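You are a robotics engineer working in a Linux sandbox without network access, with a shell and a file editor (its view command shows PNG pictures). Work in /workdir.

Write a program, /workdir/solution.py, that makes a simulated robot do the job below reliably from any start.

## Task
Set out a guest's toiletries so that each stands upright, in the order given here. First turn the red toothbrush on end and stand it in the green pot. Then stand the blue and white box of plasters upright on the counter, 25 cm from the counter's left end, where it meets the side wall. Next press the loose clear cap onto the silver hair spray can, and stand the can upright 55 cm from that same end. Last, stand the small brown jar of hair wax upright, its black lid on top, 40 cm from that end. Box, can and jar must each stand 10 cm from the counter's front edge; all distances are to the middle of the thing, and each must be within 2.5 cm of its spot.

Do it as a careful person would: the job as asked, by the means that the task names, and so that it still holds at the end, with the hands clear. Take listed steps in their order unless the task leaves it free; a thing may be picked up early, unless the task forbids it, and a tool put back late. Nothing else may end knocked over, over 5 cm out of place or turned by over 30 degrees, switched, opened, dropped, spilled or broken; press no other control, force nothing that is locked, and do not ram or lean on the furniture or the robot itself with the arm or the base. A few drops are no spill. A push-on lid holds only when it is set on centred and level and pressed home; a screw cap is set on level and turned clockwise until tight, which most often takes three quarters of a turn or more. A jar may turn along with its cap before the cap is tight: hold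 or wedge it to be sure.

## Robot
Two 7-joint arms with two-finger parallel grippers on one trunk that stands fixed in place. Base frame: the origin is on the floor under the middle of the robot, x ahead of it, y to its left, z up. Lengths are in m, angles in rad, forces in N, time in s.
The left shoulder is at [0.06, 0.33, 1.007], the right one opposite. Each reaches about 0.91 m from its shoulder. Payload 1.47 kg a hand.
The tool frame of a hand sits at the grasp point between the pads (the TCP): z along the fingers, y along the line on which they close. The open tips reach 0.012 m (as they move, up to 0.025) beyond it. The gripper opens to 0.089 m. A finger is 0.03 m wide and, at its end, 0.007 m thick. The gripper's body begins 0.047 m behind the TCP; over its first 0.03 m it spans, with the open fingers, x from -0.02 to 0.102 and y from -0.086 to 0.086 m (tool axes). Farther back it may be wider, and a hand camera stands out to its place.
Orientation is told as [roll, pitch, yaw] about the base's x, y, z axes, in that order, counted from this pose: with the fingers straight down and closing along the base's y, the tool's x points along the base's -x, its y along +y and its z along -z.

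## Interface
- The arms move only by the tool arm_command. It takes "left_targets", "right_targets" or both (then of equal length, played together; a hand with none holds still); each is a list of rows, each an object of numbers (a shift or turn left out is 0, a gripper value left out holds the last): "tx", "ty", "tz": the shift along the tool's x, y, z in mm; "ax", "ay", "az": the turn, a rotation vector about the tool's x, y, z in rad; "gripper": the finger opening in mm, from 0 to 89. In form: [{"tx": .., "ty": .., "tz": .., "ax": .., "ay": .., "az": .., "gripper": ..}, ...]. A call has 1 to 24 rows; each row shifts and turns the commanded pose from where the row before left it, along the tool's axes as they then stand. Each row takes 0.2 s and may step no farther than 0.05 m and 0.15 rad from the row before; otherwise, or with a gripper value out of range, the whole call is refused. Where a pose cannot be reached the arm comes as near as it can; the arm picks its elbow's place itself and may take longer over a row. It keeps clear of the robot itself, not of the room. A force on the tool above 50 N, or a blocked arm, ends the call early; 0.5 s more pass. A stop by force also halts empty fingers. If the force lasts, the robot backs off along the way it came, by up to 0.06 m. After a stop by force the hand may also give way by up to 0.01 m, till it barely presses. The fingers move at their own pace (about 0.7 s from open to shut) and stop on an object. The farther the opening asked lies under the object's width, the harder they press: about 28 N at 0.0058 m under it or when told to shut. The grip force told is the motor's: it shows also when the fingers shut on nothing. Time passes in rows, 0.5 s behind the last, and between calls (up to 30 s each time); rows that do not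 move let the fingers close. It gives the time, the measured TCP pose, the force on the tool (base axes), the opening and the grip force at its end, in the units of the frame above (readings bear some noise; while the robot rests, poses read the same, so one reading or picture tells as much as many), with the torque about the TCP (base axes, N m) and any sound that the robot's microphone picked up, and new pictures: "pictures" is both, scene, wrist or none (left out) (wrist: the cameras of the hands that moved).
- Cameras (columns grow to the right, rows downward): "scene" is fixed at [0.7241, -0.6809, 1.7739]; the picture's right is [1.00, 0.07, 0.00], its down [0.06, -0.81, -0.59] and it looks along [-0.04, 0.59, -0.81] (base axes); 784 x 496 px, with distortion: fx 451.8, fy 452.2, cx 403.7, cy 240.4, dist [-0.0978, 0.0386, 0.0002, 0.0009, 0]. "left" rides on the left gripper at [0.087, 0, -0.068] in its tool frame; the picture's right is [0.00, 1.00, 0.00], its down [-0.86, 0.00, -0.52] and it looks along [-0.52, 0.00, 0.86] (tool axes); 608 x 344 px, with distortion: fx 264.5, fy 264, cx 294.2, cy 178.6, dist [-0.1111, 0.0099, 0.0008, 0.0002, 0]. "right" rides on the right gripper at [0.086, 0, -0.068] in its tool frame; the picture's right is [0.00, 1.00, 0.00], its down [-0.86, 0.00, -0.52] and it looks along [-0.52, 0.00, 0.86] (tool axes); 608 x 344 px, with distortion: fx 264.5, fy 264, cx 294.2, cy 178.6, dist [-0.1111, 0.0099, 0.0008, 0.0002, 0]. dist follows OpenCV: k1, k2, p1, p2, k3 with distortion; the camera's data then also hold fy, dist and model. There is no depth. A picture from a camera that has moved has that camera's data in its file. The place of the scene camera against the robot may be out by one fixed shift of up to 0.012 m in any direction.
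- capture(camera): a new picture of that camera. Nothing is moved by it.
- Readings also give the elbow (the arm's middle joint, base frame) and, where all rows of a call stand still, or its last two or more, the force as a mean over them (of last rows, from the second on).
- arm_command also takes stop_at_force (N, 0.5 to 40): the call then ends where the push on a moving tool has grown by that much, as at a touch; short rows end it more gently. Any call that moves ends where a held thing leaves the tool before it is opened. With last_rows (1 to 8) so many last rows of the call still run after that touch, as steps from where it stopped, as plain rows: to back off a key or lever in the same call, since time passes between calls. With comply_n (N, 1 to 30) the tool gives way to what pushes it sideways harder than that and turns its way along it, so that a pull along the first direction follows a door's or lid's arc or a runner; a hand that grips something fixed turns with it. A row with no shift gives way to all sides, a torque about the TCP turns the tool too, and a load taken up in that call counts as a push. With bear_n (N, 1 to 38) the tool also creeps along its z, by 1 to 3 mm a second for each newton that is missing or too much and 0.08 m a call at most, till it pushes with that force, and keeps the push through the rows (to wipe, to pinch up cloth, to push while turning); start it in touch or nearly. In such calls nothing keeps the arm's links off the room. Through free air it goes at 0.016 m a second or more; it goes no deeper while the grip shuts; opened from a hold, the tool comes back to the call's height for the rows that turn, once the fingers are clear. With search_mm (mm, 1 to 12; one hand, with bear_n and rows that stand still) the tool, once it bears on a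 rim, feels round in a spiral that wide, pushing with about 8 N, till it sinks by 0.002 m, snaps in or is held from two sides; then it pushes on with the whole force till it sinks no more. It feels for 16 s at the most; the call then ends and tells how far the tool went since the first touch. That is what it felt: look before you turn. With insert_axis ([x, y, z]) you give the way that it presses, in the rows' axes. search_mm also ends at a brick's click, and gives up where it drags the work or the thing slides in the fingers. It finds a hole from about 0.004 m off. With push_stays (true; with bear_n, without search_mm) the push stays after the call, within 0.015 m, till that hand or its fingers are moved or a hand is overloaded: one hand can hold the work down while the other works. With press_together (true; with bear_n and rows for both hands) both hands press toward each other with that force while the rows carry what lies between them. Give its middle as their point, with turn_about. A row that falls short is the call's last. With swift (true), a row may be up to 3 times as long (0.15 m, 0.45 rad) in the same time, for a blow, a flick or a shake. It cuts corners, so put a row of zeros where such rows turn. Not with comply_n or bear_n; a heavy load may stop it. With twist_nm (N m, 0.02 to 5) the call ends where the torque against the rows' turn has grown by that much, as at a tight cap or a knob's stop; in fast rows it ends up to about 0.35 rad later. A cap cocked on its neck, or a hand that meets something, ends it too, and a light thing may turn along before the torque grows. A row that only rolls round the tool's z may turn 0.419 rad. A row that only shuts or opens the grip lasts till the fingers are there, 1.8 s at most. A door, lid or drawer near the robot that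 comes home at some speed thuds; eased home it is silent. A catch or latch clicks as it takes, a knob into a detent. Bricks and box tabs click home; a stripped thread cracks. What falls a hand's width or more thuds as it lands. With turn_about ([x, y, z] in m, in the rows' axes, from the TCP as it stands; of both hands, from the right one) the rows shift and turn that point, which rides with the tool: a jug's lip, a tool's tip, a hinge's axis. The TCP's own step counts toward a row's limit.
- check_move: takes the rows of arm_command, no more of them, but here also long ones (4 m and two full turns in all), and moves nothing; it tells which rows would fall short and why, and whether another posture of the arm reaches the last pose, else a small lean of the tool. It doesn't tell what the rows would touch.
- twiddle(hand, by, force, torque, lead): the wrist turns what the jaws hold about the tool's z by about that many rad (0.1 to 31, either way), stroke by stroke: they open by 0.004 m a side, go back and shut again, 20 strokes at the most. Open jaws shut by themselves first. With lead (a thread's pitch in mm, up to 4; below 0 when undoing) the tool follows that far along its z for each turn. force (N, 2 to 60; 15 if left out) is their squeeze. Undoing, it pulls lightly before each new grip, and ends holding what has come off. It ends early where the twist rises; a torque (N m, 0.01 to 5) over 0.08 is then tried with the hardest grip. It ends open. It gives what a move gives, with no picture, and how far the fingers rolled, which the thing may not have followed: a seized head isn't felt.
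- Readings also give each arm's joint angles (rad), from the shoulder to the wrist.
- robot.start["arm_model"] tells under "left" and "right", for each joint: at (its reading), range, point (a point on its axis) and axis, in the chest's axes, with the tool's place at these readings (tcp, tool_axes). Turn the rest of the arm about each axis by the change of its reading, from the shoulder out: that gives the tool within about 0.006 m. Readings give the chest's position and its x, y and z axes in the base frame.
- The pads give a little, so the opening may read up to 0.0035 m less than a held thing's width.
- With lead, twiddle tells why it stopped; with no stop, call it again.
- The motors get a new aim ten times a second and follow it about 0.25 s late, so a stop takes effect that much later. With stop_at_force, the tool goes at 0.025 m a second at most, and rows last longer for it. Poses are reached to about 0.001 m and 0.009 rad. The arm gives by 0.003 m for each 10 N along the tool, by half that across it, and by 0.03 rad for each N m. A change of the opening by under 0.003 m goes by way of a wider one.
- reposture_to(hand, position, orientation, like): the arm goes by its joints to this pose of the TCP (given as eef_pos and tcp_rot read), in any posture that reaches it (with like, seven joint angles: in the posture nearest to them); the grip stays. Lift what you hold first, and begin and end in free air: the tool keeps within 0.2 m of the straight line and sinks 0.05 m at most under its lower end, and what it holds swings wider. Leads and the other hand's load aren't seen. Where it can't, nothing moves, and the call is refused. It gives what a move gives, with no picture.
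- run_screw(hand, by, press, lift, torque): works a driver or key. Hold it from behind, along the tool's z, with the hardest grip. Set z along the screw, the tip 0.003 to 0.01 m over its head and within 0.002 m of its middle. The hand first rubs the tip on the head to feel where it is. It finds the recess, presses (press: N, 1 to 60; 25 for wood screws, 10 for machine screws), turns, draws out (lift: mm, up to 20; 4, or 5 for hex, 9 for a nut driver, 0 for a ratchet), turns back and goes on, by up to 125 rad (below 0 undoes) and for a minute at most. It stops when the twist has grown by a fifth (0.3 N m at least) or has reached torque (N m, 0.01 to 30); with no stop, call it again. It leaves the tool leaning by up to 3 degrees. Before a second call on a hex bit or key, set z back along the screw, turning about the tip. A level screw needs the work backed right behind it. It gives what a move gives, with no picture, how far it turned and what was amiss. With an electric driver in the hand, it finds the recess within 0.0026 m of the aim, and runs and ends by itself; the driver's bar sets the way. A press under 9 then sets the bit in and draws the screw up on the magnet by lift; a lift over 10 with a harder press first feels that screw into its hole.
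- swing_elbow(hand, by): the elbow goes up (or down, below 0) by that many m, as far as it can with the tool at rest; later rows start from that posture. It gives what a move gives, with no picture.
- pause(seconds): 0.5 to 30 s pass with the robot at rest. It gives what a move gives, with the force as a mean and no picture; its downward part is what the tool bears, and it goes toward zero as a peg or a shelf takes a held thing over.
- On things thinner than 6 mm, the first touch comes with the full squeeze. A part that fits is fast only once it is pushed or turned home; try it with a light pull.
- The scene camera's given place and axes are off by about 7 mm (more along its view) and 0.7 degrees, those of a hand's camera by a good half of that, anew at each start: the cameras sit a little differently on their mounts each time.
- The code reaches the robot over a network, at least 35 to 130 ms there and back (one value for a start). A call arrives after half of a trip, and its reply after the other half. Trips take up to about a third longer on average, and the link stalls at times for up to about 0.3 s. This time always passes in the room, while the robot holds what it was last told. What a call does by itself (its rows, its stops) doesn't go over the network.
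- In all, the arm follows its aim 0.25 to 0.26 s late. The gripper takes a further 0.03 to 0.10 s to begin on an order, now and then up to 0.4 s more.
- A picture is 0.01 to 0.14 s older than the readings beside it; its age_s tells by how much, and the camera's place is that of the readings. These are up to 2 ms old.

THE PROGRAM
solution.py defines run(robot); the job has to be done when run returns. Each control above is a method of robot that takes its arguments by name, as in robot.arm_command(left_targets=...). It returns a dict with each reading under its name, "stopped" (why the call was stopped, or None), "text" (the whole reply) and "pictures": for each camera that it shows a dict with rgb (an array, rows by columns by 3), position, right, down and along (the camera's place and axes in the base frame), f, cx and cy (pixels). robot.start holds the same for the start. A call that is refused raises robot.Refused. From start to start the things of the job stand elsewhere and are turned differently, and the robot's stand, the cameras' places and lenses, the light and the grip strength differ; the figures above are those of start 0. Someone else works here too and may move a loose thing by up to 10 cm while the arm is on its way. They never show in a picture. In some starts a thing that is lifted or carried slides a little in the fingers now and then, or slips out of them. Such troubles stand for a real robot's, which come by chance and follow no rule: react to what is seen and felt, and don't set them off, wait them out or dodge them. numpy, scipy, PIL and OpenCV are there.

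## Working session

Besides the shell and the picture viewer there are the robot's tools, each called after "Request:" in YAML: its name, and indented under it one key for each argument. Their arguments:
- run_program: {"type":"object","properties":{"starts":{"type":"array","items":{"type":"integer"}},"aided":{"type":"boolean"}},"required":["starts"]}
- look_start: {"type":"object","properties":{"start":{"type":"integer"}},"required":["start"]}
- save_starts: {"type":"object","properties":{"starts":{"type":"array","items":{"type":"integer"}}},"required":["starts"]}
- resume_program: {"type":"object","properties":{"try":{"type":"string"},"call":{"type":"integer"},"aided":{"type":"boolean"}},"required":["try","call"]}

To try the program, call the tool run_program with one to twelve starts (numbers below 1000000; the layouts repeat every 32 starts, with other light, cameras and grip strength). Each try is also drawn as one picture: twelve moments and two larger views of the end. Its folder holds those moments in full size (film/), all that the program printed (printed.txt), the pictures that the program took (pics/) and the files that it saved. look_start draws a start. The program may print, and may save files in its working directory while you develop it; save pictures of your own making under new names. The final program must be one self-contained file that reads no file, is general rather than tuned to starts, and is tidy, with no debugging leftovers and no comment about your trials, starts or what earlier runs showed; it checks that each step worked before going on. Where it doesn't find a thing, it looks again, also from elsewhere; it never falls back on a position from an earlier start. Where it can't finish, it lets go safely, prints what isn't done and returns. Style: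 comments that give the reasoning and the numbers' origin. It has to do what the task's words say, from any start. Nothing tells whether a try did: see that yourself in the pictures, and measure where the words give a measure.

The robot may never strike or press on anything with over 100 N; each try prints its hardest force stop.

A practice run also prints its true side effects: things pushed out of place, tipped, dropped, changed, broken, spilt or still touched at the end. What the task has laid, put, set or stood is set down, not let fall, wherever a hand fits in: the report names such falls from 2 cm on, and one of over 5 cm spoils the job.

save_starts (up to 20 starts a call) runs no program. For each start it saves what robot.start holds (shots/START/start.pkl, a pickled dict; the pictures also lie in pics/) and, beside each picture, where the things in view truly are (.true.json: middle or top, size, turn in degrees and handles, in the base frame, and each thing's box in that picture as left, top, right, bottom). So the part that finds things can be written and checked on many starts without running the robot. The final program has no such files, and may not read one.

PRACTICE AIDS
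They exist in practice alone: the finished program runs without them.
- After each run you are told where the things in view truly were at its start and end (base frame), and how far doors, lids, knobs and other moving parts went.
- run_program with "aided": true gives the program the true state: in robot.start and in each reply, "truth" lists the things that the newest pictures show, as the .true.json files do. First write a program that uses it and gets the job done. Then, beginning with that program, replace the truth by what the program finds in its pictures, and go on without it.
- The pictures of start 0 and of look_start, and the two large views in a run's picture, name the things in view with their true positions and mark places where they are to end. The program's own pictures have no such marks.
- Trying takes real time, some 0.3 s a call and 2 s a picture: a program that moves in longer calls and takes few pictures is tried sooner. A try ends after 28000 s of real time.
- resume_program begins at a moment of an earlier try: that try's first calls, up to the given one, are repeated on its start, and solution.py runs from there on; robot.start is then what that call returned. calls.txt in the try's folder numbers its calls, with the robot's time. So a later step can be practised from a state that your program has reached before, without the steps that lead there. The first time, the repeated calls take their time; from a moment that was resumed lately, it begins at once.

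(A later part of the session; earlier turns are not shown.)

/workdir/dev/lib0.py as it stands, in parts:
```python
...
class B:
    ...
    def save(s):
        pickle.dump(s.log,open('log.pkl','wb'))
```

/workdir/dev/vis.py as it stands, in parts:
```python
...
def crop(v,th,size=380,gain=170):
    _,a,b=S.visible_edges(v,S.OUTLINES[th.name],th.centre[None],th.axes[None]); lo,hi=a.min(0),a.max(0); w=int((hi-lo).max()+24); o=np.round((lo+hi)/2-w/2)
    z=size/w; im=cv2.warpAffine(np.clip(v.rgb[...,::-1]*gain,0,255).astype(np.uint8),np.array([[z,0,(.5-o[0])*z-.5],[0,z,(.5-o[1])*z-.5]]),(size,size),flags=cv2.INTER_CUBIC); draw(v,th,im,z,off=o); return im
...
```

```bash
cd /workdir; sed -n 24,48p runs/046_start3005/calls.txt | cut -c1-300; ls runs/046_start3005/film; cat runs/046_start3005/pics/037_right.json; cat runs/046_start3005/pics/046_right.json;  cat runs/046_start3005/pics/087_right.json; dev/lg.sh 047_start3005 20 45; cat dev/parts/20_arm.py
```

```text
24 57.2 s arm_command
25 59.7 s arm_command
26 65.3 s arm_command
27 67.3 s arm_command
28 68.1 s arm_command
29 68.2 s capture
30 68.5 s capture
31 70.1 s arm_command
32 72.5 s arm_command
33 72.6 s capture
34 74.8 s arm_command
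35 76.3 s arm_command
36 77.1 s arm_command
37 77.3 s capture
38 77.5 s capture
39 79.1 s arm_command
40 81.6 s arm_command
41 81.7 s capture
42 84.1 s arm_command
43 92.3 s arm_command
44 102.0 s arm_command
45 102.2 s capture
46 102.4 s capture
47 104.6 s arm_command
48 105.8 s arm_command
00_0s.png
01_20s.png
02_50s.png
03_65s.png
04_92s.png
05_114s.png
06_136s.png
07_172s.png
08_211s.png
09_235s.png
10_279s.png
11_311s.png
{"position": [0.616, -0.1587, 0.9914], "right": [-0.9666, -0.2564, 0.0001], "down": [0.1067, -0.4023, 0.9093], "along": [-0.2331, 0.8789, 0.4162], "f": 264.5, "cx": 294.2, "cy": 178.6, "fy": 264.0, "dist": [-0.1111, 0.0099, 0.0008, 0.0002, 0], "model": "radial", "age_s": 0.018}{"position": [0.6152, -0.1581, 0.996], "right": [-0.9666, -0.2564, -0.0], "down": [0.1066, -0.4021, 0.9093], "along": [-0.2332, 0.8789, 0.416], "f": 264.5, "cx": 294.2, "cy": 178.6, "fy": 264.0, "dist": [-0.1111, 0.0099, 0.0008, 0.0002, 0], "model": "radial", "age_s": 0.039}{"position": [0.5999, -0.1627, 0.9947], "right": [-1.0, 0.0015, 0.0019], "down": [0.0011, -0.409, 0.9126], "along": [0.0021, 0.9126, 0.409], "f": 264.5, "cx": 294.2, "cy": 178.6, "fy": 264.0, "dist": [-0.1111, 0.0099, 0.0008, 0.0002, 0], "model": "radial", "age_s": 0.024}[ 20 49.0] fit n=49 v=1 d=0.11 s=0.51 brush [500.5, -310.6, 823.0] up [-0.96, 0.27, 0.0] x [-0.0, 0.0, -1.0] err [3.5, -0.6, -1.0] tilt 0 yaw 165.0
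[ 22 51.8] feel 2 True short of aim [0.7, 0.0, 7.0] F [0.0, 0.1, 0.1] gap 0.0155
[ 24 53.6] holding brush 0.0102 err [2.9, -0.5, -1.0] tilt 1 yaw 165.0
[ 28 64.1] feel 6 False short of aim [-0.3, 0.1, -1.5] F [0.1, 0.2, -0.4] gap 0.0101
[ 33 75.0] fit n=49 v=1 d=0.45 s=0.45 pot [596.6, -93.8, 866.0] err [-0.4, 0.2, 0.0] tilt 0 yaw 39.0
[ 33 75.0] inhand brush shift [4.9, -0.0, 0.0] turn 0.000 | old err [-0.3, 1.3, -0.2] tilt 87 yaw 115.0 | new err [-0.2, 0.7, -5.1] tilt 87 yaw 115.0
[ 34 76.4] carried to [0.6, -0.08, 0.96, -1.31, -1.45, 0.0] 0.0101 2.1s brush err [-0.2, 0.7, -5.1] tilt 87 yaw 115.0
[ 36 84.1] feel 2.5 True short of aim [-0.4, 1.1, 24.9] F [0.6, -0.2, 0.5] gap 0.0101
[ 37 84.1] fit n=49 v=1 d=0.45 s=0.35 pot [597.4, -94.1, 866.0] err [0.4, -0.1, 0.0] tilt 0 yaw 39.0
[ 38 85.6] let go brush [592.0, -67.7, 912.1] up [-0.03, 0.11, 0.99] x [-0.25, 0.96, -0.12] err [1.0, 1.3, -4.9] tilt 87 yaw 123.0
[ 43 102.9] fit n=49 v=1 d=0.40 s=0.32 pot [599.3, -95.5, 866.0] err [2.3, -1.5, 0.0] tilt 0 yaw 39.0
[ 43 102.9] fit n=49 v=1 d=0.38 s=0.27 can [566.4, 55.9, 918.5] err [1.4, -0.1, 8.5] tilt 0 yaw 154.0
[ 43 102.9] fit n=1281 v=1 d=0.45 s=0.11 brush [649.9, -65.6, 823.0] up [1.0, -0.05, 0.0] x [0.0, -0.0, -1.0] err [58.9, 3.4, -94.0] tilt 87 yaw 123.0
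[ 43 102.9] fit n=4329 v=1 d=0.73 s=0.02 brush [792.0, 441.0, 823.0] up [-1.0, -0.05, 0.0] x [-0.0, -0.0, -1.0] err [201.0, 510.0, -94.0] tilt 87 yaw 123.0
[ 43 102.9] inpot s=0.21 brush [593.0, -65.4, 916.6] up [-0.05, 0.07, 1.0] x [0.0, 1.0, -0.07] err [2.0, 3.6, -0.4] tilt 87 yaw 123.0
[ 44 108.7] plan_pick left box [0.57, 0.47, 0.91, 5.56, -0.35, 0.16] 6.3s
# ---------------------------------------------------------------------------
# The arms: a model to plan with, and the means to move
# ---------------------------------------------------------------------------

OPEN = 0.089
FINGER_HALF_WIDTH = 0.015
FINGER_BALLS = 16       # the first so many balls of hand_balls are the fingers


def tip_reach(gap):
    """How far the tips reach beyond the TCP; they move on an arc as the fingers shut."""
    return np.interp(gap, [0.0, 0.04, 0.065, OPEN], [0.0245, 0.024, 0.020, 0.012])


def lowest_tip(tilt, gap):
    """How far the lowest corner of the fingers lies under the TCP."""
    return tip_reach(gap) * np.cos(tilt) + FINGER_HALF_WIDTH * np.abs(np.sin(tilt))


def hand_balls(gap):
    """Balls (x, y, z, radius) in the tool frame that cover the hand, measured on the gripper."""
    tip, inner = tip_reach(gap), gap / 2
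    knuckle_y, knuckle_z = 0.054 + 0.36 * gap, -0.056 - (0.024 - tip)
    balls = [(x, s * (inner + r), tip - back, r) for s in (-1, 1) for x in (-0.009, 0.009)
             for back, r in ((0.004, 0.005), (0.017, 0.0075), (0.030, 0.0075), (0.043, 0.0075))]
    for s in (-1, 1):
        balls += [(0, s * (knuckle_y - 0.009), knuckle_z, 0.011),
                  (0, s * (knuckle_y + inner) / 2, (knuckle_z + tip - 0.045) / 2, 0.011),
                  (-0.010, s * 0.040, -0.060, 0.014), (0.018, s * 0.040, -0.060, 0.014),
                  (0.004, s * 0.024, -0.076, 0.029), (0, s * 0.018, -0.108, 0.035),
                  (0, s * 0.016, -0.136, 0.038)]
    balls += [(0, 0, z, 0.044) for z in (-0.17, -0.21, -0.25)]
    balls += [(0.093, 0, -0.080, 0.022), (0.060, 0, -0.108, 0.012)]   # the camera and its strut
    balls += [(-0.038, 0, -0.100, 0.027)]                             # the block opposite it
    return np.array(balls)


class Arm:
    """Kinematics from robot.start["arm_model"], for many postures at once."""

    # The links as balls: between which joints, how far along, how far aside along the elbow's axis
    # and outward along the wrist's, radius. The elbow's housing reaches 0.11 to the side, and the
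    # forearm bows out by 0.09 to carry the wrist; the rest is a margin.
    LINKS = np.array([(3, 3, 0.0, 0.05, 0, 0.087), (3, 3, 0.0, -0.05, 0, 0.087),
                      (3, 5, 0.3, 0, 0, 0.075), (3, 5, 0.55, 0, 0, 0.065), (3, 5, 0.78, 0, 0.03, 0.075),
                      (5, 5, 0.0, 0, 0.045, 0.062), (5, 5, 0.0, 0, 0, 0.070),
                      (5, 6, 0.4, 0, 0, 0.055), (6, 7, -0.65, 0, 0, 0.062)])

    def __init__(self, model, chest_position, chest_axes):
        chest = np.array(chest_axes).T
        self.zero = np.array(model["at"])
        self.limits = np.array(model["range"])
        self.points = np.array(model["point"] + [model["tcp"]]) @ chest.T + chest_position
        self.axes = unit(np.array(model["axis"]) @ chest.T)
        self.tool = chest @ np.array(model["tool_axes"]).T
        self.skew = np.array([np.cross(np.eye(3), axis) for axis in self.axes])

    def forward(self, joints):
        """Joint points followed by the TCP, joint axes, and the tool's axes."""
        rot = np.broadcast_to(np.eye(3), (len(joints), 3, 3))
        points, axes = [np.broadcast_to(self.points[0], (len(joints), 3))], []
        for i, skew in enumerate(self.skew):
            angle = (joints[:, i] - self.zero[i])[:, None, None]
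            axes.append(rot @ self.axes[i])
            rot = rot @ (np.eye(3) + np.sin(angle) * skew + (1 - np.cos(angle)) * (skew @ skew))
            points.append(points[-1] + rot @ (self.points[i + 1] - self.points[i]))
        return np.stack(points, 1), np.stack(axes, 1), rot @ self.tool

    def link_balls(self, points):
        shoulder, upper, elbow, wrist, flange, tcp = (points[..., k, :] for k in (0, 2, 3, 5, 6, 7))
        elbow_axis = unit(np.cross(upper - shoulder, elbow - upper))
        wrist_axis = unit(np.cross(flange - wrist, tcp - flange)) * np.sign(self.points[0, Y])
        centres = [points[..., int(a), :] * (1 - along) + points[..., int(b), :] * along
                   + aside * elbow_axis + outward * wrist_axis for a, b, along, aside, outward, _ in self.LINKS]
        return np.stack(centres, -2), self.LINKS[:, 5]

    def follow(self, joints, paths):
        """Postures along paths of poses. The robot takes the least joint motion at each step,
        and so does this. Returns postures, joint points and the miss at each step."""
        joints = np.broadcast_to(joints, (len(paths), 7))
        postures, all_points, misses = [], [], []
        points, axes, rot = self.forward(joints)
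        for poses in np.swapaxes(paths, 0, 1):
            wanted = tool_axes(poses)
            for last in (False, False, True):
                off = wanted @ transposed(rot)
                error = np.c_[poses[:, :3] - points[:, 7],
                              (off - transposed(off))[:, [2, 0, 1], [1, 2, 0]] / 2]
                if last:
                    break
                jac = np.concatenate([np.cross(axes, points[:, 7:] - points[:, :7]), axes], 2)
                gram = transposed(jac) @ jac + 1e-5 * np.eye(6)
                joints = joints + np.clip((jac @ np.linalg.solve(gram, error[..., None]))[..., 0], -0.5, 0.5)
                points, axes, rot = self.forward(joints)
            postures.append(joints)
            all_points.append(points)
            misses.append(np.linalg.norm(error * [1, 1, 1, 0.2, 0.2, 0.2], axis=1))
        return np.stack(postures, 1), np.stack(all_points, 1), np.stack(misses, 1)


def subdivide(routes, step, angle):
    """Poses along routes (..., waypoints, 6), in steps no longer than step and angle."""
    pieces = [routes[..., :1, :]]
    for k in range(routes.shape[-2] - 1):
        begin, leg = routes[..., k:k + 1, :], routes[..., k + 1:k + 2, :] - routes[..., k:k + 1, :]
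        # The three angles' axes are at right angles or nearly so.
        count = max(np.linalg.norm(leg[..., :3], axis=-1).max() / step,
                    np.linalg.norm(leg[..., 3:], axis=-1).max() / angle)
        count = int(np.ceil(count - 1e-6))
        pieces.append(begin + leg * (np.arange(1, count + 1) / max(count, 1))[:, None])
    return np.concatenate(pieces, -2)


class Hand:
    """One arm of the robot, moved through poses."""

    def __init__(self, robot, side, readings):
        self.robot, self.side, self.readings = robot, side, readings
        self.arm = Arm(robot.start["arm_model"][side], readings["chest position"], readings["chest axes"])
        self.shoulder = self.arm.points[0]
        self.pose = pose_from(*self.measured(), np.pi)   # the commanded pose, which rows build on
        self.held = None        # the thing between the fingers, in the tool frame
        self.width = 0.0        # the opening at which the fingers took hold of it
        self.mount = None       # the camera's place, once it is calibrated

    def read(self, what):
        return np.array(self.readings[f"{self.side}_{what}"])

    def measured(self):
        """Position and axes of the tool as read."""
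        axes = Rotation.from_euler("xyz", self.read("tcp_rot")).as_matrix() @ np.diag([-1.0, 1.0, -1.0])
        return self.read("eef_pos"), axes

    @property
    def joints(self):
        return self.read("joint angles")

    @property
    def gap(self):
        return float(self.read("finger_gap"))

    def balls(self):
        """Centres and radii of balls that cover the arm and the hand as they stand."""
        position, axes = self.measured()
        links, radii = self.arm.link_balls(self.arm.forward(self.joints[None])[0][0])
        hand = hand_balls(self.gap)
        return np.vstack([links, position + hand[:, :3] @ axes.T]), np.r_[radii, hand[:, 3]]

    def take(self, reply):
        self.readings.update(reply)
        return reply

    def command(self, rows, **options):
        return self.take(self.robot.arm_command(**{f"{self.side}_targets": rows}, **options))

    def move(self, route, step=0.04, angle=0.13, **options):
        """Go through the route's poses. Returns why the robot stopped early, or None."""
        route = np.vstack([self.pose, route])
        path = subdivide(route, step, angle)
        if len(path) == 1:
            return None
        # The arm comes to rest the nearer to its aim the shorter the last rows are.
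        if np.linalg.norm(path[-1, :3] - path[-2, :3]) > 0.004:
            path = np.vstack([path[:-1], path[-2] + np.outer([0.6, 0.87, 0.97, 1], path[-1] - path[-2])])
        for first in range(0, len(path) - 1, 24):
            stopped = self.play(path[first:first + 25], **options)
            position, axes = self.measured()
            line = subdivide(path[first:first + 25], 0.0002, 0.005)
            nearest = line[np.argmin(np.linalg.norm(line[:, :3] - position, axis=1)
                                     + 0.02 * np.linalg.norm(tool_axes(line) - axes, axis=(1, 2)))]
            reached = pose_from(position, axes, nearest[HEADING])
            if stopped:
                # After a touch that was asked for, the robot's commanded pose lies on the rows'
                # line, as far along as the tool got. After any other stop it is the measured one.
                self.pose = nearest if "as much as was asked" in stopped else reached
                if "left the tool" in stopped:
                    self.grip(0)    # the opening then tells whether anything is still held
                return stopped.split(";")[0]
            # Under a push of 16 N the arm may give by 15 mm; more means that the pose is out of reach.
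            if np.linalg.norm((reached - self.pose) * [1, 1, 1, 0.2, 0.2, 0.2]) > 0.025:
                self.play(subdivide(np.array([self.pose, reached]), 0.04, 0.13)[:25])
                return "the arm fell short"
        if not options:
            # Rows are relative, and over long ways their errors add up to several millimetres.
            self.pose = np.r_[position, self.pose[HEADING:]]
        return None

    def play(self, path, **options):
        """One call's worth of poses, the first of them the commanded pose as it stands."""
        axes = tool_axes(path)
        shifts = apply(transposed(axes[:-1]), np.diff(path[:, :3], axis=0)) * 1000
        turns = Rotation.from_matrix(transposed(axes[:-1]) @ axes[1:]).as_rotvec()
        rows = [dict(zip(("tx", "ty", "tz", "ax", "ay", "az"), row)) for row in np.c_[shifts, turns].tolist()]
        self.pose = path[-1]
        return self.command(rows, **options)["stopped"]

    def usual_posture(self):
        """Joints 1 and 3 drift apart as the arm works, and its elbow then swings out, on the left
        toward the wall. The wrist may get bent the other way, in which it reaches less."""
        joints = self.joints
        joints[[0, 2]] = (joints[0] + joints[2]) / 2 + np.array([-0.15, 0.15])
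        if joints[5] < 0:
            joints[4:] = wrap(joints[4] + np.pi), -joints[5], wrap(joints[6] + np.pi)
        return joints

    @property
    def twisted(self):
        return np.abs(self.usual_posture() - self.joints).max() > 0.3

    def straighten(self):
        """Come back to the same pose in the usual posture."""
        try:
            self.take(self.robot.reposture_to(hand=self.side, position=self.read("eef_pos").tolist(),
                                              orientation=self.read("tcp_rot").tolist(),
                                              like=self.usual_posture().tolist()))
        except self.robot.Refused:
            return
        self.pose = pose_from(*self.measured(), self.pose[HEADING])

    def feel(self, pose, force, step=0.004):
        """Go slowly toward a pose until the tool meets something. True if it did."""
        stopped = self.move([pose], step, stop_at_force=force)
        return stopped is not None and "force" in stopped

    def grip(self, gap):
        self.command([{"gripper": float(np.clip(gap, 0, OPEN)) * 1000}])

    def load(self):
        """The weight that the hand bears, as the mean over a second."""
        return -self.take(self.robot.pause(seconds=1.0))[f"{self.side}_mean force"][Z]
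```

```bash
cd /workdir/runs/046_start3005/pics; ls | sed -n 45,62p | tr '\n' ' '; python - <<'E'
from PIL import Image, ImageDraw
W=Image.new('RGB',(1800,1100))
for i,f in enumerate(['038_left','042_left','051_left','088_left']):
    im=Image.open(f+'.png').convert('RGB').crop((310,130,400,270)).resize((450,700),Image.BICUBIC); ImageDraw.Draw(im).text((5,5),f,fill=(255,0,0)); W.paste(im,(450*i,0))
for i,f in enumerate(['025_right','037_right','046_right','057_right','076_right','087_right']):
    try: im=Image.open(f+'.png').convert('RGB').crop((150,0,450,344))
    except Exception as e: print(e); continue
    ImageDraw.Draw(im).text((5,5),f,fill=(255,0,0)); W.paste(im,(300*i,720))
W.save('/workdir/dev/m1.png')
E
cat /workdir/dev/parts/41_shapes.py | sed -n '/^def fit_in_hand/,/^def /p'
```

```text
069_left.json 069_left.png 071_right.json 071_right.png 072_left.json 072_left.png 076_right.json 076_right.png 087_right.json 087_right.png 088_left.json 088_left.png 093_left.json 093_left.png 099_right.json 099_right.png 104_left.json 104_left.png [Errno 2] No such file or directory: '025_right.png'
def fit_in_hand(views, held, tool):
    """The held cap or brush as the pictures show it, in the tool frame. Between the pads it is
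    most apt to slide along its own axis; the thin brush may also be knocked askew."""
    def placed(trials):
        """From the slide along its axis, the slide across it and the turn about the closing line."""
        spin = turn(1, trials[:, 2])
        centres = apply(spin, held.centre + trials[:, :2] @ [held.up, np.cross(held.up, [0, 1, 0])])
        return tool[0] + centres @ tool[1].T, tool[1] @ spin @ held.axes

    name = "handle" if held.name == "brush" else held.name
    centres, axes = placed(lattice(np.arange(-44, 45) * 0.0005, [0], [0]))
    scores = edge_score(views, name, centres, axes, 0.6)[0]
    if held.name == "brush":    # the cap's colour tells nothing, as the fingers show through it
        scores *= colour_score(views, name, centres, axes)
    # Chance edges that show through the clear cap score up to 0.13.
    slid = scores.max() > (GONE if held.name == "brush" else 0.16)
    best = Thing(name, centres[np.argmax(scores)], axes[0]) if slid else held.moved(*tool)
    if held.name == "brush":
        slides = np.arange(-5, 6) * 0.005
        trials = lattice(slides, slides, np.arange(-14, 15) * 0.1)
        askew, score = search(views, name, placed, trials, [0.005, 0.005, 0.1])
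        if score > max(1.6 * scores.max(), SURE):
            # The far camera's error alone can put the foot 13 mm to the side; then only the slide is taken.
            was = held.moved(*tool)
            aside = np.linalg.norm(np.cross(was.up, askew.centre - askew.half[2] * askew.up - was.centre))
            best = askew if aside > 0.016 else was.moved((askew.centre - was.centre) @ was.up * was.up, np.eye(3))
    return replace(best.seen_from(*tool), name=held.name)


def fit_in_pot(views, pot):
```

View /workdir/dev/m1.png

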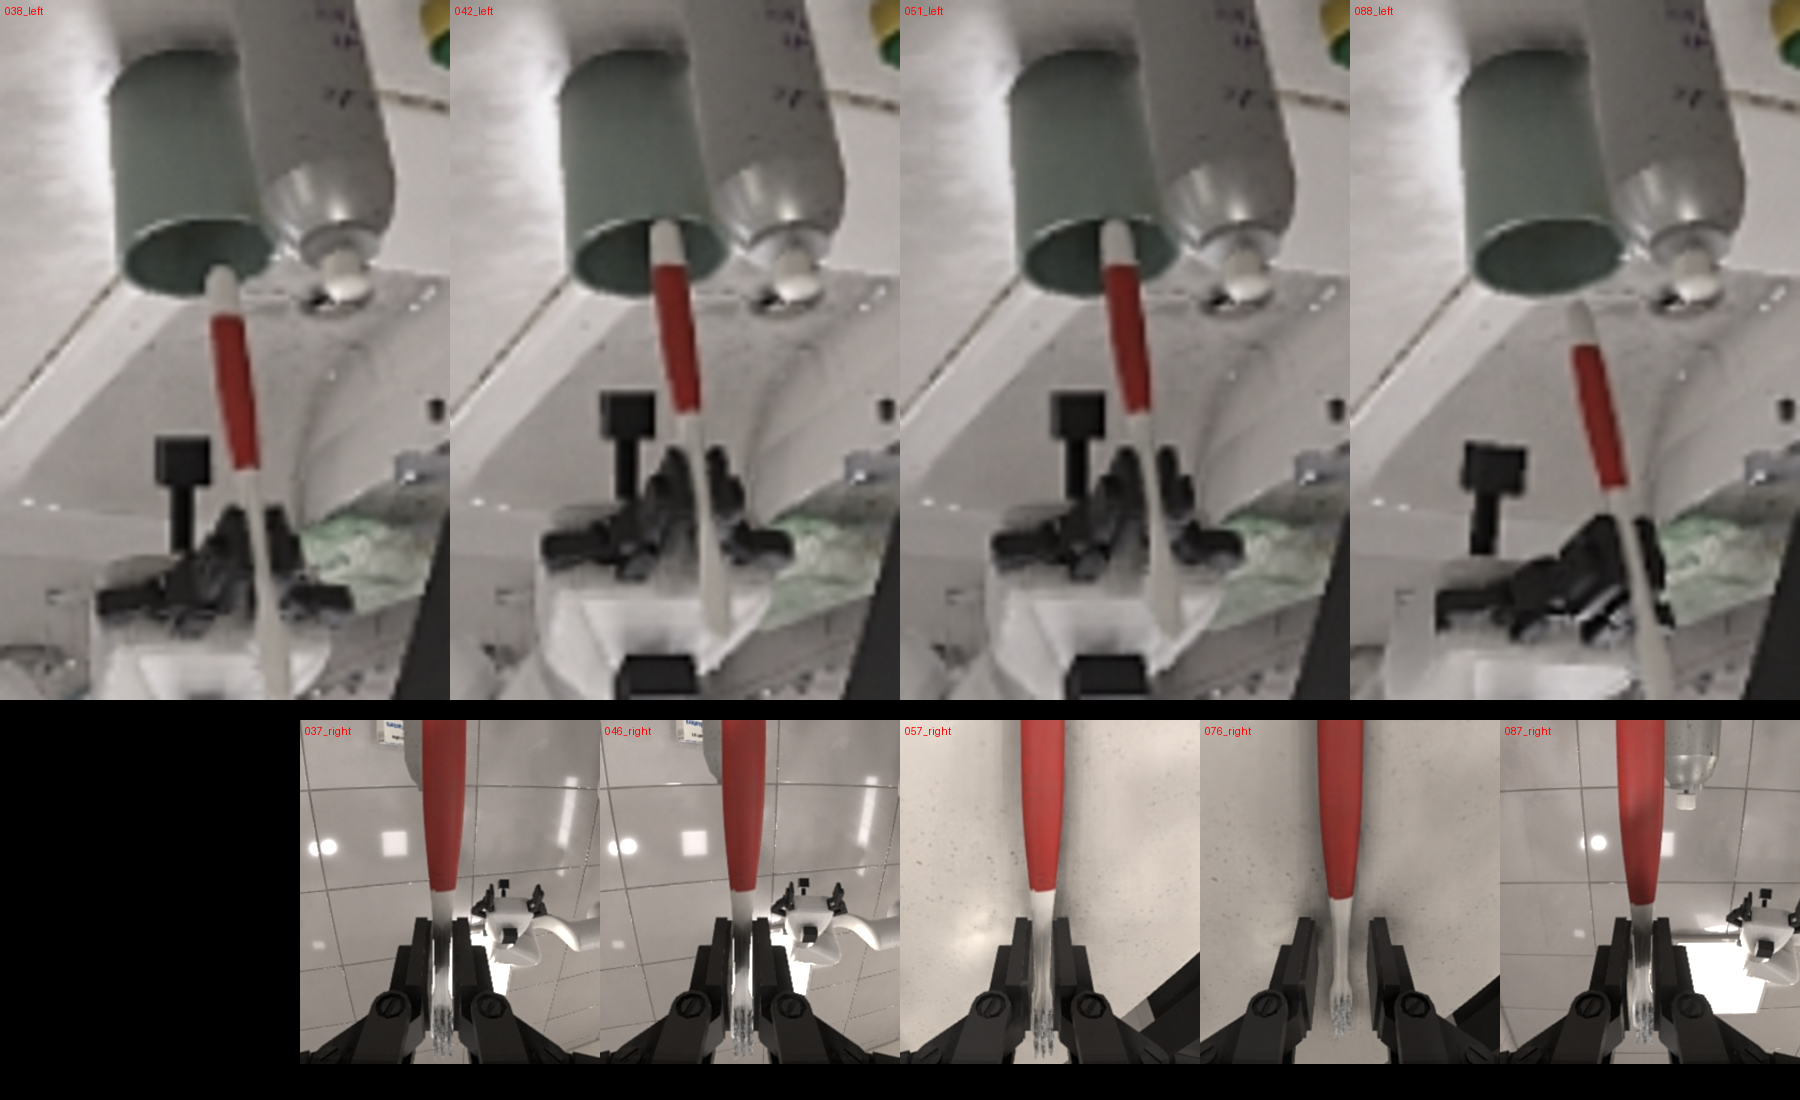

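```bash
cd /workdir/dev; cat parts/40_view.py; cat parts/41_shapes.py
```

```text
# ---------------------------------------------------------------------------
# Pictures: edges and colours, and each camera's true place on its hand
# ---------------------------------------------------------------------------

CANVAS = (760, 420)     # holds a hand camera's picture once its distortion is taken out
EDGE_FLOOR = 10.0       # an edge counts half where its slope, squared, is so many times the grain's


def blurred(image, sigma):
    return cv2.GaussianBlur(image, (0, 0), sigma)


def edge_field(level, tints):
    """Per pixel, the direction of the edge there as (cos, sin) of twice its normal's angle.
    The length is near 1 on the ridge of any edge well above the grain, faint or strong, so
    the clear cap counts as much as the black lid. Soft shadows are filtered out."""
    # Tints are grainier than the level of brightness and get more blur.
    sharp = np.dstack([blurred(level, 1.0) - blurred(level, 3.5), blurred(tints, 1.6) - blurred(tints, 6.0)])
    gx, gy = cv2.Sobel(sharp, -1, 1, 0), cv2.Sobel(sharp, -1, 0, 1)
    grain = np.median(np.hypot(gx[90:-130:3, 150:-150:3], gy[90:-130:3, 150:-150:3]), axis=(0, 1)) + 1e-4
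    gx, gy = gx / grain, gy / grain
    xx, yy, xy = (blurred(cv2.transform(product_, np.ones((1, 3))), 0.7) for product_ in (gx * gx, gy * gy, gx * gy))
    return np.dstack([xx - yy, 2 * xy]) / (cv2.dilate(xx + yy, np.ones((9, 9))) + EDGE_FLOOR)[..., None]


def sample(image, pixels):
    """Values of an image at pixels (..., 2), interpolated; zero outside."""
    flat = np.clip(pixels, -9, 9999).astype(np.float32).reshape(-1, 2)
    rows = np.zeros((len(flat) // 1024 + 1, 1024, 2), np.float32)     # remap takes only so many columns
    rows.reshape(-1, 2)[:len(flat)] = flat
    values = cv2.remap(image, rows, None, cv2.INTER_LINEAR)
    return values.reshape((-1,) + image.shape[2:])[:len(flat)].reshape(pixels.shape[:-1] + image.shape[2:])


def edge_support(field, begin, end):
    """How well the field's edges run along short pieces of line given in pixels (1 at best)."""
    dx, dy = np.moveaxis(end - begin, -1, 0)
    values = sample(field, (begin + end) / 2)
    return (values[..., 0] * (dy * dy - dx * dx) - values[..., 1] * 2 * dx * dy) / (dx * dx + dy * dy + 1e-9)


def climb(score, start, steps, rounds):
    """Maximise a score of many parameter sets at once, by a pattern search that halves its steps."""
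    pattern = np.array(list(product((0, -1, 1), repeat=len(steps)))) * steps
    best = np.array(start, float)
    for _ in range(rounds):
        for _ in range(6):
            choice = np.argmax(score(best + pattern))
            best = best + pattern[choice]
            if choice == 0:
                break
        pattern = pattern / 2
    return best


class View:
    """A hand camera's picture, undistorted, with the camera's place and the hand's."""

    def __init__(self, picture, tool, gap, mount=None):
        self.tool, self.gap, self.focal = tool, gap, float(picture["f"])
        self.position, self.axes = picture["position"], np.array([picture[k] for k in ("right", "down", "along")]).T
        if mount is not None:
            self.position, self.axes = self.remounted(mount)
        lens = np.array([[picture["f"], 0, picture["cx"]], [0, picture["fy"], picture["cy"]], [0, 0, 1]])
        ideal = np.array([[self.focal, 0, CANVAS[0] / 2], [0, self.focal, CANVAS[1] / 2], [0, 0, 1]])
        u, v = cv2.initUndistortRectifyMap(lens, np.array(picture["dist"]), None, ideal, CANVAS, cv2.CV_32FC1)
        height, width = picture["rgb"].shape[:2]
        inside = (u > 2) & (u < width - 3) & (v > 2) & (v < height - 3)
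        rgb = cv2.remap(picture["rgb"].astype(np.float32), u, v, cv2.INTER_CUBIC, borderMode=cv2.BORDER_REFLECT)
        # The counter is the largest pale surface in view: its colour is taken as grey of level 1.
        pixels = rgb[inside][::7]
        pale = pixels[pixels.sum(1) > np.percentile(pixels.sum(1), 45)]
        self.rgb = np.maximum(rgb, 0) / np.median(pale, axis=0)
        red, green, blue = np.moveaxis(self.rgb, -1, 0)
        self.level = (red + green + blue) / 3
        tints = np.dstack([red - green, (red + green) / 2 - blue])
        self.edges = edge_field(self.level, tints) * inside[..., None]
        level = blurred(self.level, 1.0)[..., None]
        self.colours = np.dstack([level, blurred(tints, 1.0) / (level + 0.05)])
        self.shown = inside.astype(np.float32)
        for side in (-1, 1):
            # Each finger hides a block, and its knuckle a wider one behind it.
            for thickness, front, back in ((0.010, 0.001, 0.045), (0.024, 0.042, 0.060)):
                corners = lattice((-0.016, 0.016), side * (gap / 2 + np.array([0, thickness])),
                                  tip_reach(gap) - np.array([front, back]))
                hull = cv2.convexHull(self.project(tool[0] + corners @ tool[1].T).astype(np.int32))
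                cv2.fillConvexPoly(self.shown, hull, 0)
        self.shown = cv2.erode(self.shown, np.ones((5, 5)))
        self.made = {}

    def hide(self, centres, radii):
        """Leave out what these balls cover."""
        depths = (centres - self.position) @ self.axes[:, 2]
        for pixel, radius, depth in zip(self.project(centres), radii, depths):
            if depth > 0.05:
                cv2.circle(self.shown, tuple(pixel.astype(int).tolist()), int(radius / depth * self.focal), 0, -1)

    def field(self, blur):
        if blur not in self.made:
            self.made[blur] = blurred(self.edges, blur)
        return self.made[blur]

    def colour(self, name):
        """Per pixel: whether it shows the colour, and whether it shows the room at all."""
        if name not in self.made:
            hits = np.any([cv2.inRange(self.colours, *span) for span in COLOURS[name]], axis=0).astype(np.float32)
            if name == "blue":
                hits = cv2.dilate(hits, np.ones((7, 7)))     # much of the blue is thin print
            self.made[name] = np.dstack([hits * self.shown, self.shown])
        return self.made[name]

    def remounted(self, mounts):
        """The camera's position and axes for mounts (..., 4): its place in the tool frame and
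        a turn about the line of sight to the TCP."""
        position, axes = self.tool
        spin = Rotation.from_rotvec(mounts[..., 3:] * unit(position - self.position)).as_matrix()
        return position + mounts[..., :3] @ axes.T, spin @ self.axes

    def pixels(self, local):
        """Pixels of points (..., 3) in the camera's frame; those behind it land outside the picture."""
        return local[..., :2] / np.maximum(local[..., 2:], 1e-4) * self.focal + np.float32(CANVAS) / 2

    def project(self, points):
        return self.pixels((points - self.position) @ self.axes)


def calibrated(view):
    """The camera's mount, from the outline of the open fingers against a pale ground.
    The given place is off by some 4 mm, which is too much for setting on the cap."""
    inner, pieces = view.gap / 2, []
    # The outline's straight edges in the tool frame, measured in the hand cameras' pictures:
    # the finger's back in two steps, its end, the pad's end and the pad's far edge.
    for begin, end in (((0.016, inner + 0.0070, 0.010), (0.016, inner + 0.0070, -0.005)),
                       ((0.016, inner + 0.0081, -0.010), (0.016, inner + 0.0081, -0.026)),
                       ((0.016, inner + 0.002, 0.0091), (0.016, inner + 0.006, 0.0091)),
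                       ((0.013, inner, 0.0097), (-0.010, inner, 0.0097)),
                       ((-0.0135, inner, 0.008), (-0.0135, inner, -0.015))):
        for side in (-1, 1):
            pieces.append(np.linspace(begin, end, 9) * [1, side, 1])
    points = view.tool[0] + np.concatenate(pieces) @ view.tool[1].T
    # Only edges with a black side count.
    field = view.edges * (cv2.erode(view.level, np.ones((7, 7))) < 0.3)[..., None]

    def score(mounts, field):
        positions, axes = view.remounted(mounts)
        pixels = view.pixels((points - positions[:, None]) @ axes).reshape(len(mounts), len(pieces), -1, 2)
        return edge_support(field, pixels[:, :, :-1], pixels[:, :, 1:]).mean((1, 2))

    given = (view.position - view.tool[0]) @ view.tool[1]
    mounts = lattice(*(x + np.arange(-0.0135, 0.014, 0.0015) for x in given), [0.0])
    mount = mounts[np.argmax(score(mounts, blurred(field, 2.0)))]
    field = blurred(field, 1.0)
    mount = climb(lambda mounts: score(mounts, field), mount, [0.001, 0.001, 0.001, 0.008], 5)
    return mount, score(mount[None], field)[0]
# ---------------------------------------------------------------------------
# Finding things: their outlines and colours are tried at many places in the pictures
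# ---------------------------------------------------------------------------

GRID = 0.009        # spacing of the places tried: about five pixels from a hand's height
SWING = 0.22        # spacing of the turns tried
# Scores of a fit. A thing in plain view gets 0.25 to 0.5; a false fit seldom gets over 0.2.
SURE, LIKELY, GONE = 0.27, 0.19, 0.10


def outline(name, profile, sides=20, clear=False):
    """The edges of a thing that is round (or, with 4 sides, the box), from its profile of
    (height over its foot, radius). Each row holds an edge piece's two ends, the normals of
    the two faces that meet there, and whether it shows when none, one or both face the camera."""
    angles = (np.arange(sides) + 0.5) * 2 * np.pi / sides
    section = np.c_[np.cos(angles), np.sin(angles)]
    if sides == 4:
        section = np.sign(section) * HALF[name][:2]
    rings = np.array([np.c_[section * radius, np.full(sides, z - HALF[name][2])] for z, radius in profile])
    ahead = np.roll(rings, -1, 1)
    normals = unit(np.cross(ahead[1:] - rings[:-1], rings[1:] - ahead[:-1]))
    middles = (rings[1:] + rings[:-1] + ahead[1:] + ahead[:-1]) / 4
    rows = []
    for i, k in product(range(len(profile) - 1), range(sides)):
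        joins = [(rings[i + 1, k], (i, k - 1))] + ([(ahead[i, k], (i - 1, k))] if i else [])
        for end, other in joins:
            bend = normals[i, k] @ normals[other]
            bulges = normals[i, k] @ (middles[other] - middles[i, k]) < -1e-9
            sharp = bend < 0.8
            shows = (sharp and clear, bulges, sharp)
            ends = np.linspace(rings[i, k], end, int(np.linalg.norm(end - rings[i, k]) / 0.013) + 2)
            if any(shows):
                rows += [(a, b, normals[i, k], normals[other], shows) for a, b in zip(ends[:-1], ends[1:])]
    return np.array(rows, np.float32)


# The profiles were measured in the hand cameras' pictures. The can's dome ends in a collar and the button.
OUTLINES = {
    "pot": outline("pot", [(0, 0), (0, 0.036), (0.0995, 0.039), (0.0995, 0.035), (0.09, 0.035)]),
    "box": outline("box", [(0, 0), (0, 0.97), (0.1045, 0.97), (0.1045, 0)], sides=4),
    "jar": outline("jar", [(0, 0), (0.001, 0.026), (0.056, 0.026), (0.056, 0.0278), (0.0715, 0.0278), (0.0715, 0)]),
    "cap": outline("cap", [(0, 0), (0, 0.0256), (0.0593, 0.025), (0.0593, 0)], clear=True),
    "can": outline("can", [(0, 0), (0, 0.023), (0.165, 0.023), (0.175, 0.020), (0.184, 0.0135), (0.189, 0.0135),
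                           (0.189, 0.0076), (0.2035, 0.0076), (0.2035, 0)]),
    "capped can": outline("capped can", [(0, 0), (0, 0.023), (0.151, 0.023), (0.151, 0.0256), (0.2103, 0.025),
                                         (0.2103, 0)]),
    # Of the brush only the head's half, as that tells which way round it lies.
    "brush": outline("brush", [(0.075, 0.0067), (0.115, 0.0036), (0.148, 0.003), (0.16, 0.006), (0.188, 0.006)],
                     sides=12),
    "handle": outline("handle", [(0.027, 0.0068), (0.055, 0.0076), (0.075, 0.0067), (0.093, 0.0052)], sides=12),
}

# Colours as ranges of level, redness and yellowness, with the counter as (1, 0, 0).
COLOURS = {
    "red": [((0.1, 0.40, 0.1), (1.2, 2.0, 1.0))],
    # The pot's inside is too dark to look green.
    "green": [((0.05, -0.25, -0.07), (1.2, -0.045, 0.08)), ((0.04, -0.25, 0.03), (0.28, 0.03, 0.2))],
    "blue": [((0.2, -0.8, -1.5), (1.4, 0.0, -0.13))],
    "black": [((0.05, -0.02, -0.03), (0.6, 0.12, 0.10))],
    "silver": [((0.35, -0.045, -0.05), (1.15, 0.025, 0.05))],
    "white": [((0.7, -0.05, -0.07), (3.0, 0.03, 0.09))],
    "bright": [((1.12, -0.05, -0.07), (3.0, 0.03, 0.09))],
    "grey": [((0.1, -0.05, -0.07), (1.05, 0.03, 0.09))],
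    "clear": [((0.4, -0.025, 0.025), (1.7, 0.035, 0.11))],
}


def patch(name, colour, share, heights, radius, face=0):
    """Points within a thing, or on its front (1) or back (-1) face, spread over some heights,
    of which a share should show in a colour."""
    along = np.interp(np.linspace(0, len(heights) - 1, 12), range(len(heights)), heights) - HALF[name][2]
    around = np.arange(12) * 2.4       # the golden angle spreads them evenly
    points = np.c_[np.cos(around), np.sin(around), along] * [radius, min(radius, 0.6 * HALF[name][1]), 1]
    if face:
        points[:, 1] = face * HALF[name][1]
    return colour, share, points.astype(np.float32)


# The box has a blue field at the foot of its front, a bar code at the foot of its back and
# blue print on its top.
PATCHES = {
    "pot": [patch("pot", "green", 0.7, (0.01, 0.09), 0.028)],
    "box": [patch("box", "blue", 0.2, (0.005, 0.03, 0.104, 0.104), 0.022),
            patch("box", "white", 0.2, (0.02, 0.1), 0.03)],
    "box, face up": [patch("box", "blue", 0.9, (0.008, 0.04), 0.025, face=1),
                     patch("box", "white", 0.6, (0.08, 0.1), 0.025, face=1)],
    "box, face down": [patch("box", "bright", 0.9, (0.035, 0.06), 0.025, face=-1),
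                       patch("box", "grey", 0.7, (0.014, 0.024), 0.012, face=-1)],
    "jar": [patch("jar", "black", 0.8, (0.062, 0.07), 0.02)],
    "cap": [patch("cap", "clear", 0.75, (0.01, 0.055), 0.018)],
    "can": [patch("can", "silver", 0.7, (0.02, 0.16), 0.014),
            patch("can", "white", 0.5, (0.196, 0.203), 0.004)],
    "capped can": [patch("capped can", "silver", 0.6, (0.01, 0.11), 0.014),
                   patch("capped can", "clear", 0.25, (0.17, 0.21), 0.02)],
    "brush": [patch("brush", "red", 0.95, (0.03, 0.091), 0.001),
              patch("brush", "white", 0.5, (0.1, 0.14), 0.001)],
    "handle": [patch("handle", "red", 0.95, (0.029, 0.091), 0.001)],
}


def in_camera(view, centres, axes):
    return ((centres - view.position) @ view.axes).astype(np.float32), (view.axes.T @ axes).astype(np.float32)


def visible_edges(view, edges, centres, axes):
    """For a thing at many places: the place of each edge piece that shows, and its ends in pixels."""
    centres, axes = in_camera(view, centres, axes)
    eye = -(centres[:, None] @ axes)[:, 0]
    facing = sum((eye @ edges[:, k].T > (edges[:, 0] * edges[:, k]).sum(1)).astype(np.int8) for k in (2, 3))
    place, piece = np.nonzero(edges[np.arange(len(edges)), 4, facing])
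    ends = view.pixels(edges[piece, :2] @ transposed(axes[place]) + centres[place, None])
    return place, ends[:, 0], ends[:, 1]


def edge_score(views, name, centres, axes, blur):
    """The share of the outline that the pictures bear out, and the share of it in view."""
    support, seen, whole = np.zeros((3, len(centres)))
    for view in views:
        place, begin, end = visible_edges(view, OUTLINES[name], centres, axes)
        # Pieces seen end on have no direction and count less.
        weight = np.minimum(np.hypot(*(end - begin).T) / 5, 1)
        shown = weight * sample(view.shown, (begin + end) / 2)
        support += np.bincount(place, shown * edge_support(view.field(blur), begin, end), len(centres))
        seen += np.bincount(place, shown, len(centres))
        whole += np.bincount(place, weight, len(centres)) / len(views)
    # A scrap of outline proves little, so what is out of view counts half against it.
    return support / (np.maximum(seen, (seen + whole) / 2) + 1e-6), seen / (whole + 1e-6)


def colour_score(views, name, centres, axes):
    """1 where all of a thing's patches show their colours, down to 0. Its first patch has to be
    in view; any other that is not gives a half."""
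    score = np.ones(len(centres))
    local = [in_camera(view, centres, axes) for view in views]
    if name == "box" and abs(axes[0, 2, 1]) > 0.9:
        name = "box, face up" if axes[0, 2, 1] > 0 else "box, face down"
    for k, (colour, share, points) in enumerate(PATCHES[name]):
        hits, seen = sum(sample(view.colour(colour), view.pixels(points @ transposed(turned) + shifted[:, None])).sum(1)
                         for view, (shifted, turned) in zip(views, local)).T
        score *= np.minimum((hits / share + 0.5) / (seen + 1) if k else (hits / share + 0.2) / np.maximum(seen, 4), 1)
    return score


def search(views, name, placed, trials, steps, trust=0.0):
    """The best fit of a thing and its score. placed turns parameters into centres and axes;
    the trials are parameters on a lattice with the given steps. Its colours get at least trust."""
    def edges(trials, blur):
        return edge_score(views, name, *placed(trials), blur)[0]

    def colours(trials):
        return np.concatenate([np.maximum(colour_score(views, name, *placed(trials[k:k + 20000])), trust)
                               for k in range(0, len(trials), 20000)])

    def fine(trials):
        return edges(trials, 0.6) * colours(trials)

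    # Colour is cheap and thins the field; blurred edges thin it further.
    colour = colours(trials)
    kept = np.argsort(-colour)[:int(np.clip((colour > 0.6 * colour.max()).sum(), 50, 6000))]
    trials = trials[kept[np.argsort(-edges(trials[kept], 3.0) * colour[kept])[:60]]]
    trials = (trials[:, None] + lattice(*np.outer(steps, [-1 / 3, 0, 1 / 3]))).reshape(-1, len(steps))
    rough = edges(trials, 1.5) * colours(trials)
    fits = []
    for _ in range(3):
        start = trials[np.argmax(rough)]
        rough[np.all(np.abs(trials - start) <= steps, axis=1)] = -1
        fit = climb(fine, start, np.divide(steps, 8), 3)[None]
        fits.append((fine(fit)[0], fit))
    score, fit = max(fits, key=lambda entry: entry[0])
    centres, axes = placed(fit)
    return Thing(name, centres[0], axes[0]), score


def fit_on_counter(views, thing, places, swing=np.pi, trust=0.0):
    """Fit a thing, resting as it does, at one of the places and turned by up to swing either way."""
    def placed(trials):
        centres = np.c_[trials[:, :2], np.full(len(trials), thing.centre[2])]
        return centres, turn(2, trials[:, 2:].sum(1)) @ thing.axes

    if abs(thing.up[2]) > 0.9:
        if thing.name != "box":
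            return search(views, thing.name, placed, places, [GRID, GRID], trust)
        swing = min(swing, np.pi / 2)     # half a turn leaves its outline as it was
    yaws = np.arange(-round(swing / SWING), round(swing / SWING) + 1) * SWING
    trials = np.c_[np.repeat(places, len(yaws), 0), np.tile(yaws, len(places))]
    return search(views, thing.name, placed, trials, [GRID, GRID, SWING], trust)


def fit_in_hand(views, held, tool):
    """The held cap or brush as the pictures show it, in the tool frame. Between the pads it is
    most apt to slide along its own axis; the thin brush may also be knocked askew."""
    def placed(trials):
        """From the slide along its axis, the slide across it and the turn about the closing line."""
        spin = turn(1, trials[:, 2])
        centres = apply(spin, held.centre + trials[:, :2] @ [held.up, np.cross(held.up, [0, 1, 0])])
        return tool[0] + centres @ tool[1].T, tool[1] @ spin @ held.axes

    name = "handle" if held.name == "brush" else held.name
    centres, axes = placed(lattice(np.arange(-44, 45) * 0.0005, [0], [0]))
    scores = edge_score(views, name, centres, axes, 0.6)[0]
    if held.name == "brush":    # the cap's colour tells nothing, as the fingers show through it
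        scores *= colour_score(views, name, centres, axes)
    # Chance edges that show through the clear cap score up to 0.13.
    slid = scores.max() > (GONE if held.name == "brush" else 0.16)
    best = Thing(name, centres[np.argmax(scores)], axes[0]) if slid else held.moved(*tool)
    if held.name == "brush":
        slides = np.arange(-5, 6) * 0.005
        trials = lattice(slides, slides, np.arange(-14, 15) * 0.1)
        askew, score = search(views, name, placed, trials, [0.005, 0.005, 0.1])
        if score > max(1.6 * scores.max(), SURE):
            # The far camera's error alone can put the foot 13 mm to the side; then only the slide is taken.
            was = held.moved(*tool)
            aside = np.linalg.norm(np.cross(was.up, askew.centre - askew.half[2] * askew.up - was.centre))
            best = askew if aside > 0.016 else was.moved((askew.centre - was.centre) @ was.up * was.up, np.eye(3))
    return replace(best.seen_from(*tool), name=held.name)


def fit_in_pot(views, pot):
    """Fit the brush in the pot, by where its foot stands and where it passes the rim."""
    def placed(trials):
        up = unit(np.c_[trials[:, 2:] - trials[:, :2], np.full(len(trials), 2 * HALF["pot"][2] - POT_FLOOR)])
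        across = unit(np.cross(up, [1.0, 0, 0]))
        feet = np.c_[pot.centre[:2] + trials[:, :2], np.full(len(trials), COUNTER_Z + POT_FLOOR)]
        return feet + HALF["brush"][2] * up, np.stack([across, np.cross(up, across), up], -1)

    trials = lattice(*[np.arange(-2, 3) * 0.013] * 2, *[np.arange(-5, 6) * 0.0065] * 2)
    inside = np.maximum(np.hypot(*trials[:, :2].T), np.hypot(*trials[:, 2:].T)) < 0.034
    brush, score = search(views, "brush", placed, trials[inside], [0.013, 0.013, 0.0065, 0.0065])
    return brush, 2 * score     # the pot hides half of it


def outline_is_there(view, thing):
    """Whether the outline alone fits within 4 mm of its place; colours fail where a thing is cut off."""
    centres = thing.centre + lattice(*np.outer([0.002, 0.002], range(-2, 3)), [0])
    return edge_score([view], thing.name, centres, np.tile(thing.axes, (len(centres), 1, 1)), 0.6)[0].max() > 0.13


def exposure(view, thing, others):
    """The share of a thing that is in the picture and not behind others."""
    points = thing.balls()[:, :3]
    rays = points.T[..., None] + (view.position - points).T[..., None] * np.linspace(0.04, 1, 25)
    free = np.ones(len(points), bool)
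    for other in others:
        free &= other.distance(rays).min(-1) > 0
    return np.mean(free * sample(view.shown, view.project(points)))


def find_counter(views):
    """The front edge is the line across the robot's front that has the pale top behind it and
    the darker floor or cupboard before it. The side wall's foot runs square to it from its end."""
    def along(measure, starts, directions, lengths, views=views):
        """The mean of a measure over what the pictures show of lines at the counter's height."""
        points = starts[:, None] + directions[:, None] * lengths[:, None]
        points = np.dstack([points, np.full(points.shape[:2], COUNTER_Z)])
        total, seen = 0, 0
        for view in views:
            values, shown = measure(view, points)
            total, seen = total + (shown * values).sum(1), seen + shown.sum(1)
        return total / (seen + len(lengths))

    def edges(view, points):
        pixels = view.project(points)
        return (edge_support(view.field(1.5), pixels[:, :-1], pixels[:, 1:]),
                sample(view.shown, (pixels[:, 1:] + pixels[:, :-1]) / 2))

    def contrast(view, points):
        """The top has a level of about 1; all that lies before it is darker by 0.3 or more."""
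        pixels = np.array([view.project(points + [x, 0, 0]) for x in (0.02, -0.015, -0.04)])
        behind, *before = sample(view.level, pixels)
        return (np.clip((behind - 0.6) / 0.25, 0, 1) * np.clip((behind - np.maximum(*before)) / 0.25, 0, 1),
                sample(view.shown, pixels).prod(0))

    def fronts(trials):
        return trials[:, :1] * [1, 0], turn(2, trials[:, 1])[:, :2, 1], np.linspace(-0.3, 0.4, 60)

    trials = lattice(np.arange(0.2, 0.6, 0.003), np.arange(-0.15, 0.151, 0.01))
    rough = trials[np.argmax(along(edges, *fronts(trials)) * along(contrast, *fronts(trials)))]
    # From in front, the lower edge of the top's face shows too, and would draw the line askew.
    above = [view for view in views if view.position[X] > rough[0] + 0.05] or views
    ahead, yaw = climb(lambda trials: along(edges, *fronts(trials), above), rough, [0.001, 0.004], 3)
    inward, leftward = turn(2, yaw)[:2, :2].T
    corners = [ahead, 0] + np.arange(0.25, 0.8, 0.001)[:, None] * leftward
    # The foremost 0.27 m of the top are bare of the sink, the cloth and other straight things.
    wall = along(edges, corners, inward[None], np.linspace(0.01, 0.27, 30))
    # The joints of the wall's tiles run the same way, but the front edge does not end at them.
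    before, beyond = (along(contrast, corners, leftward[None], np.linspace(0, reach, 20)) for reach in (-0.2, 0.2))
    wall *= np.clip((before - beyond) / 0.3, 0, 1)
    return Counter(corners[np.argmax(wall)], yaw), wall.max()
```

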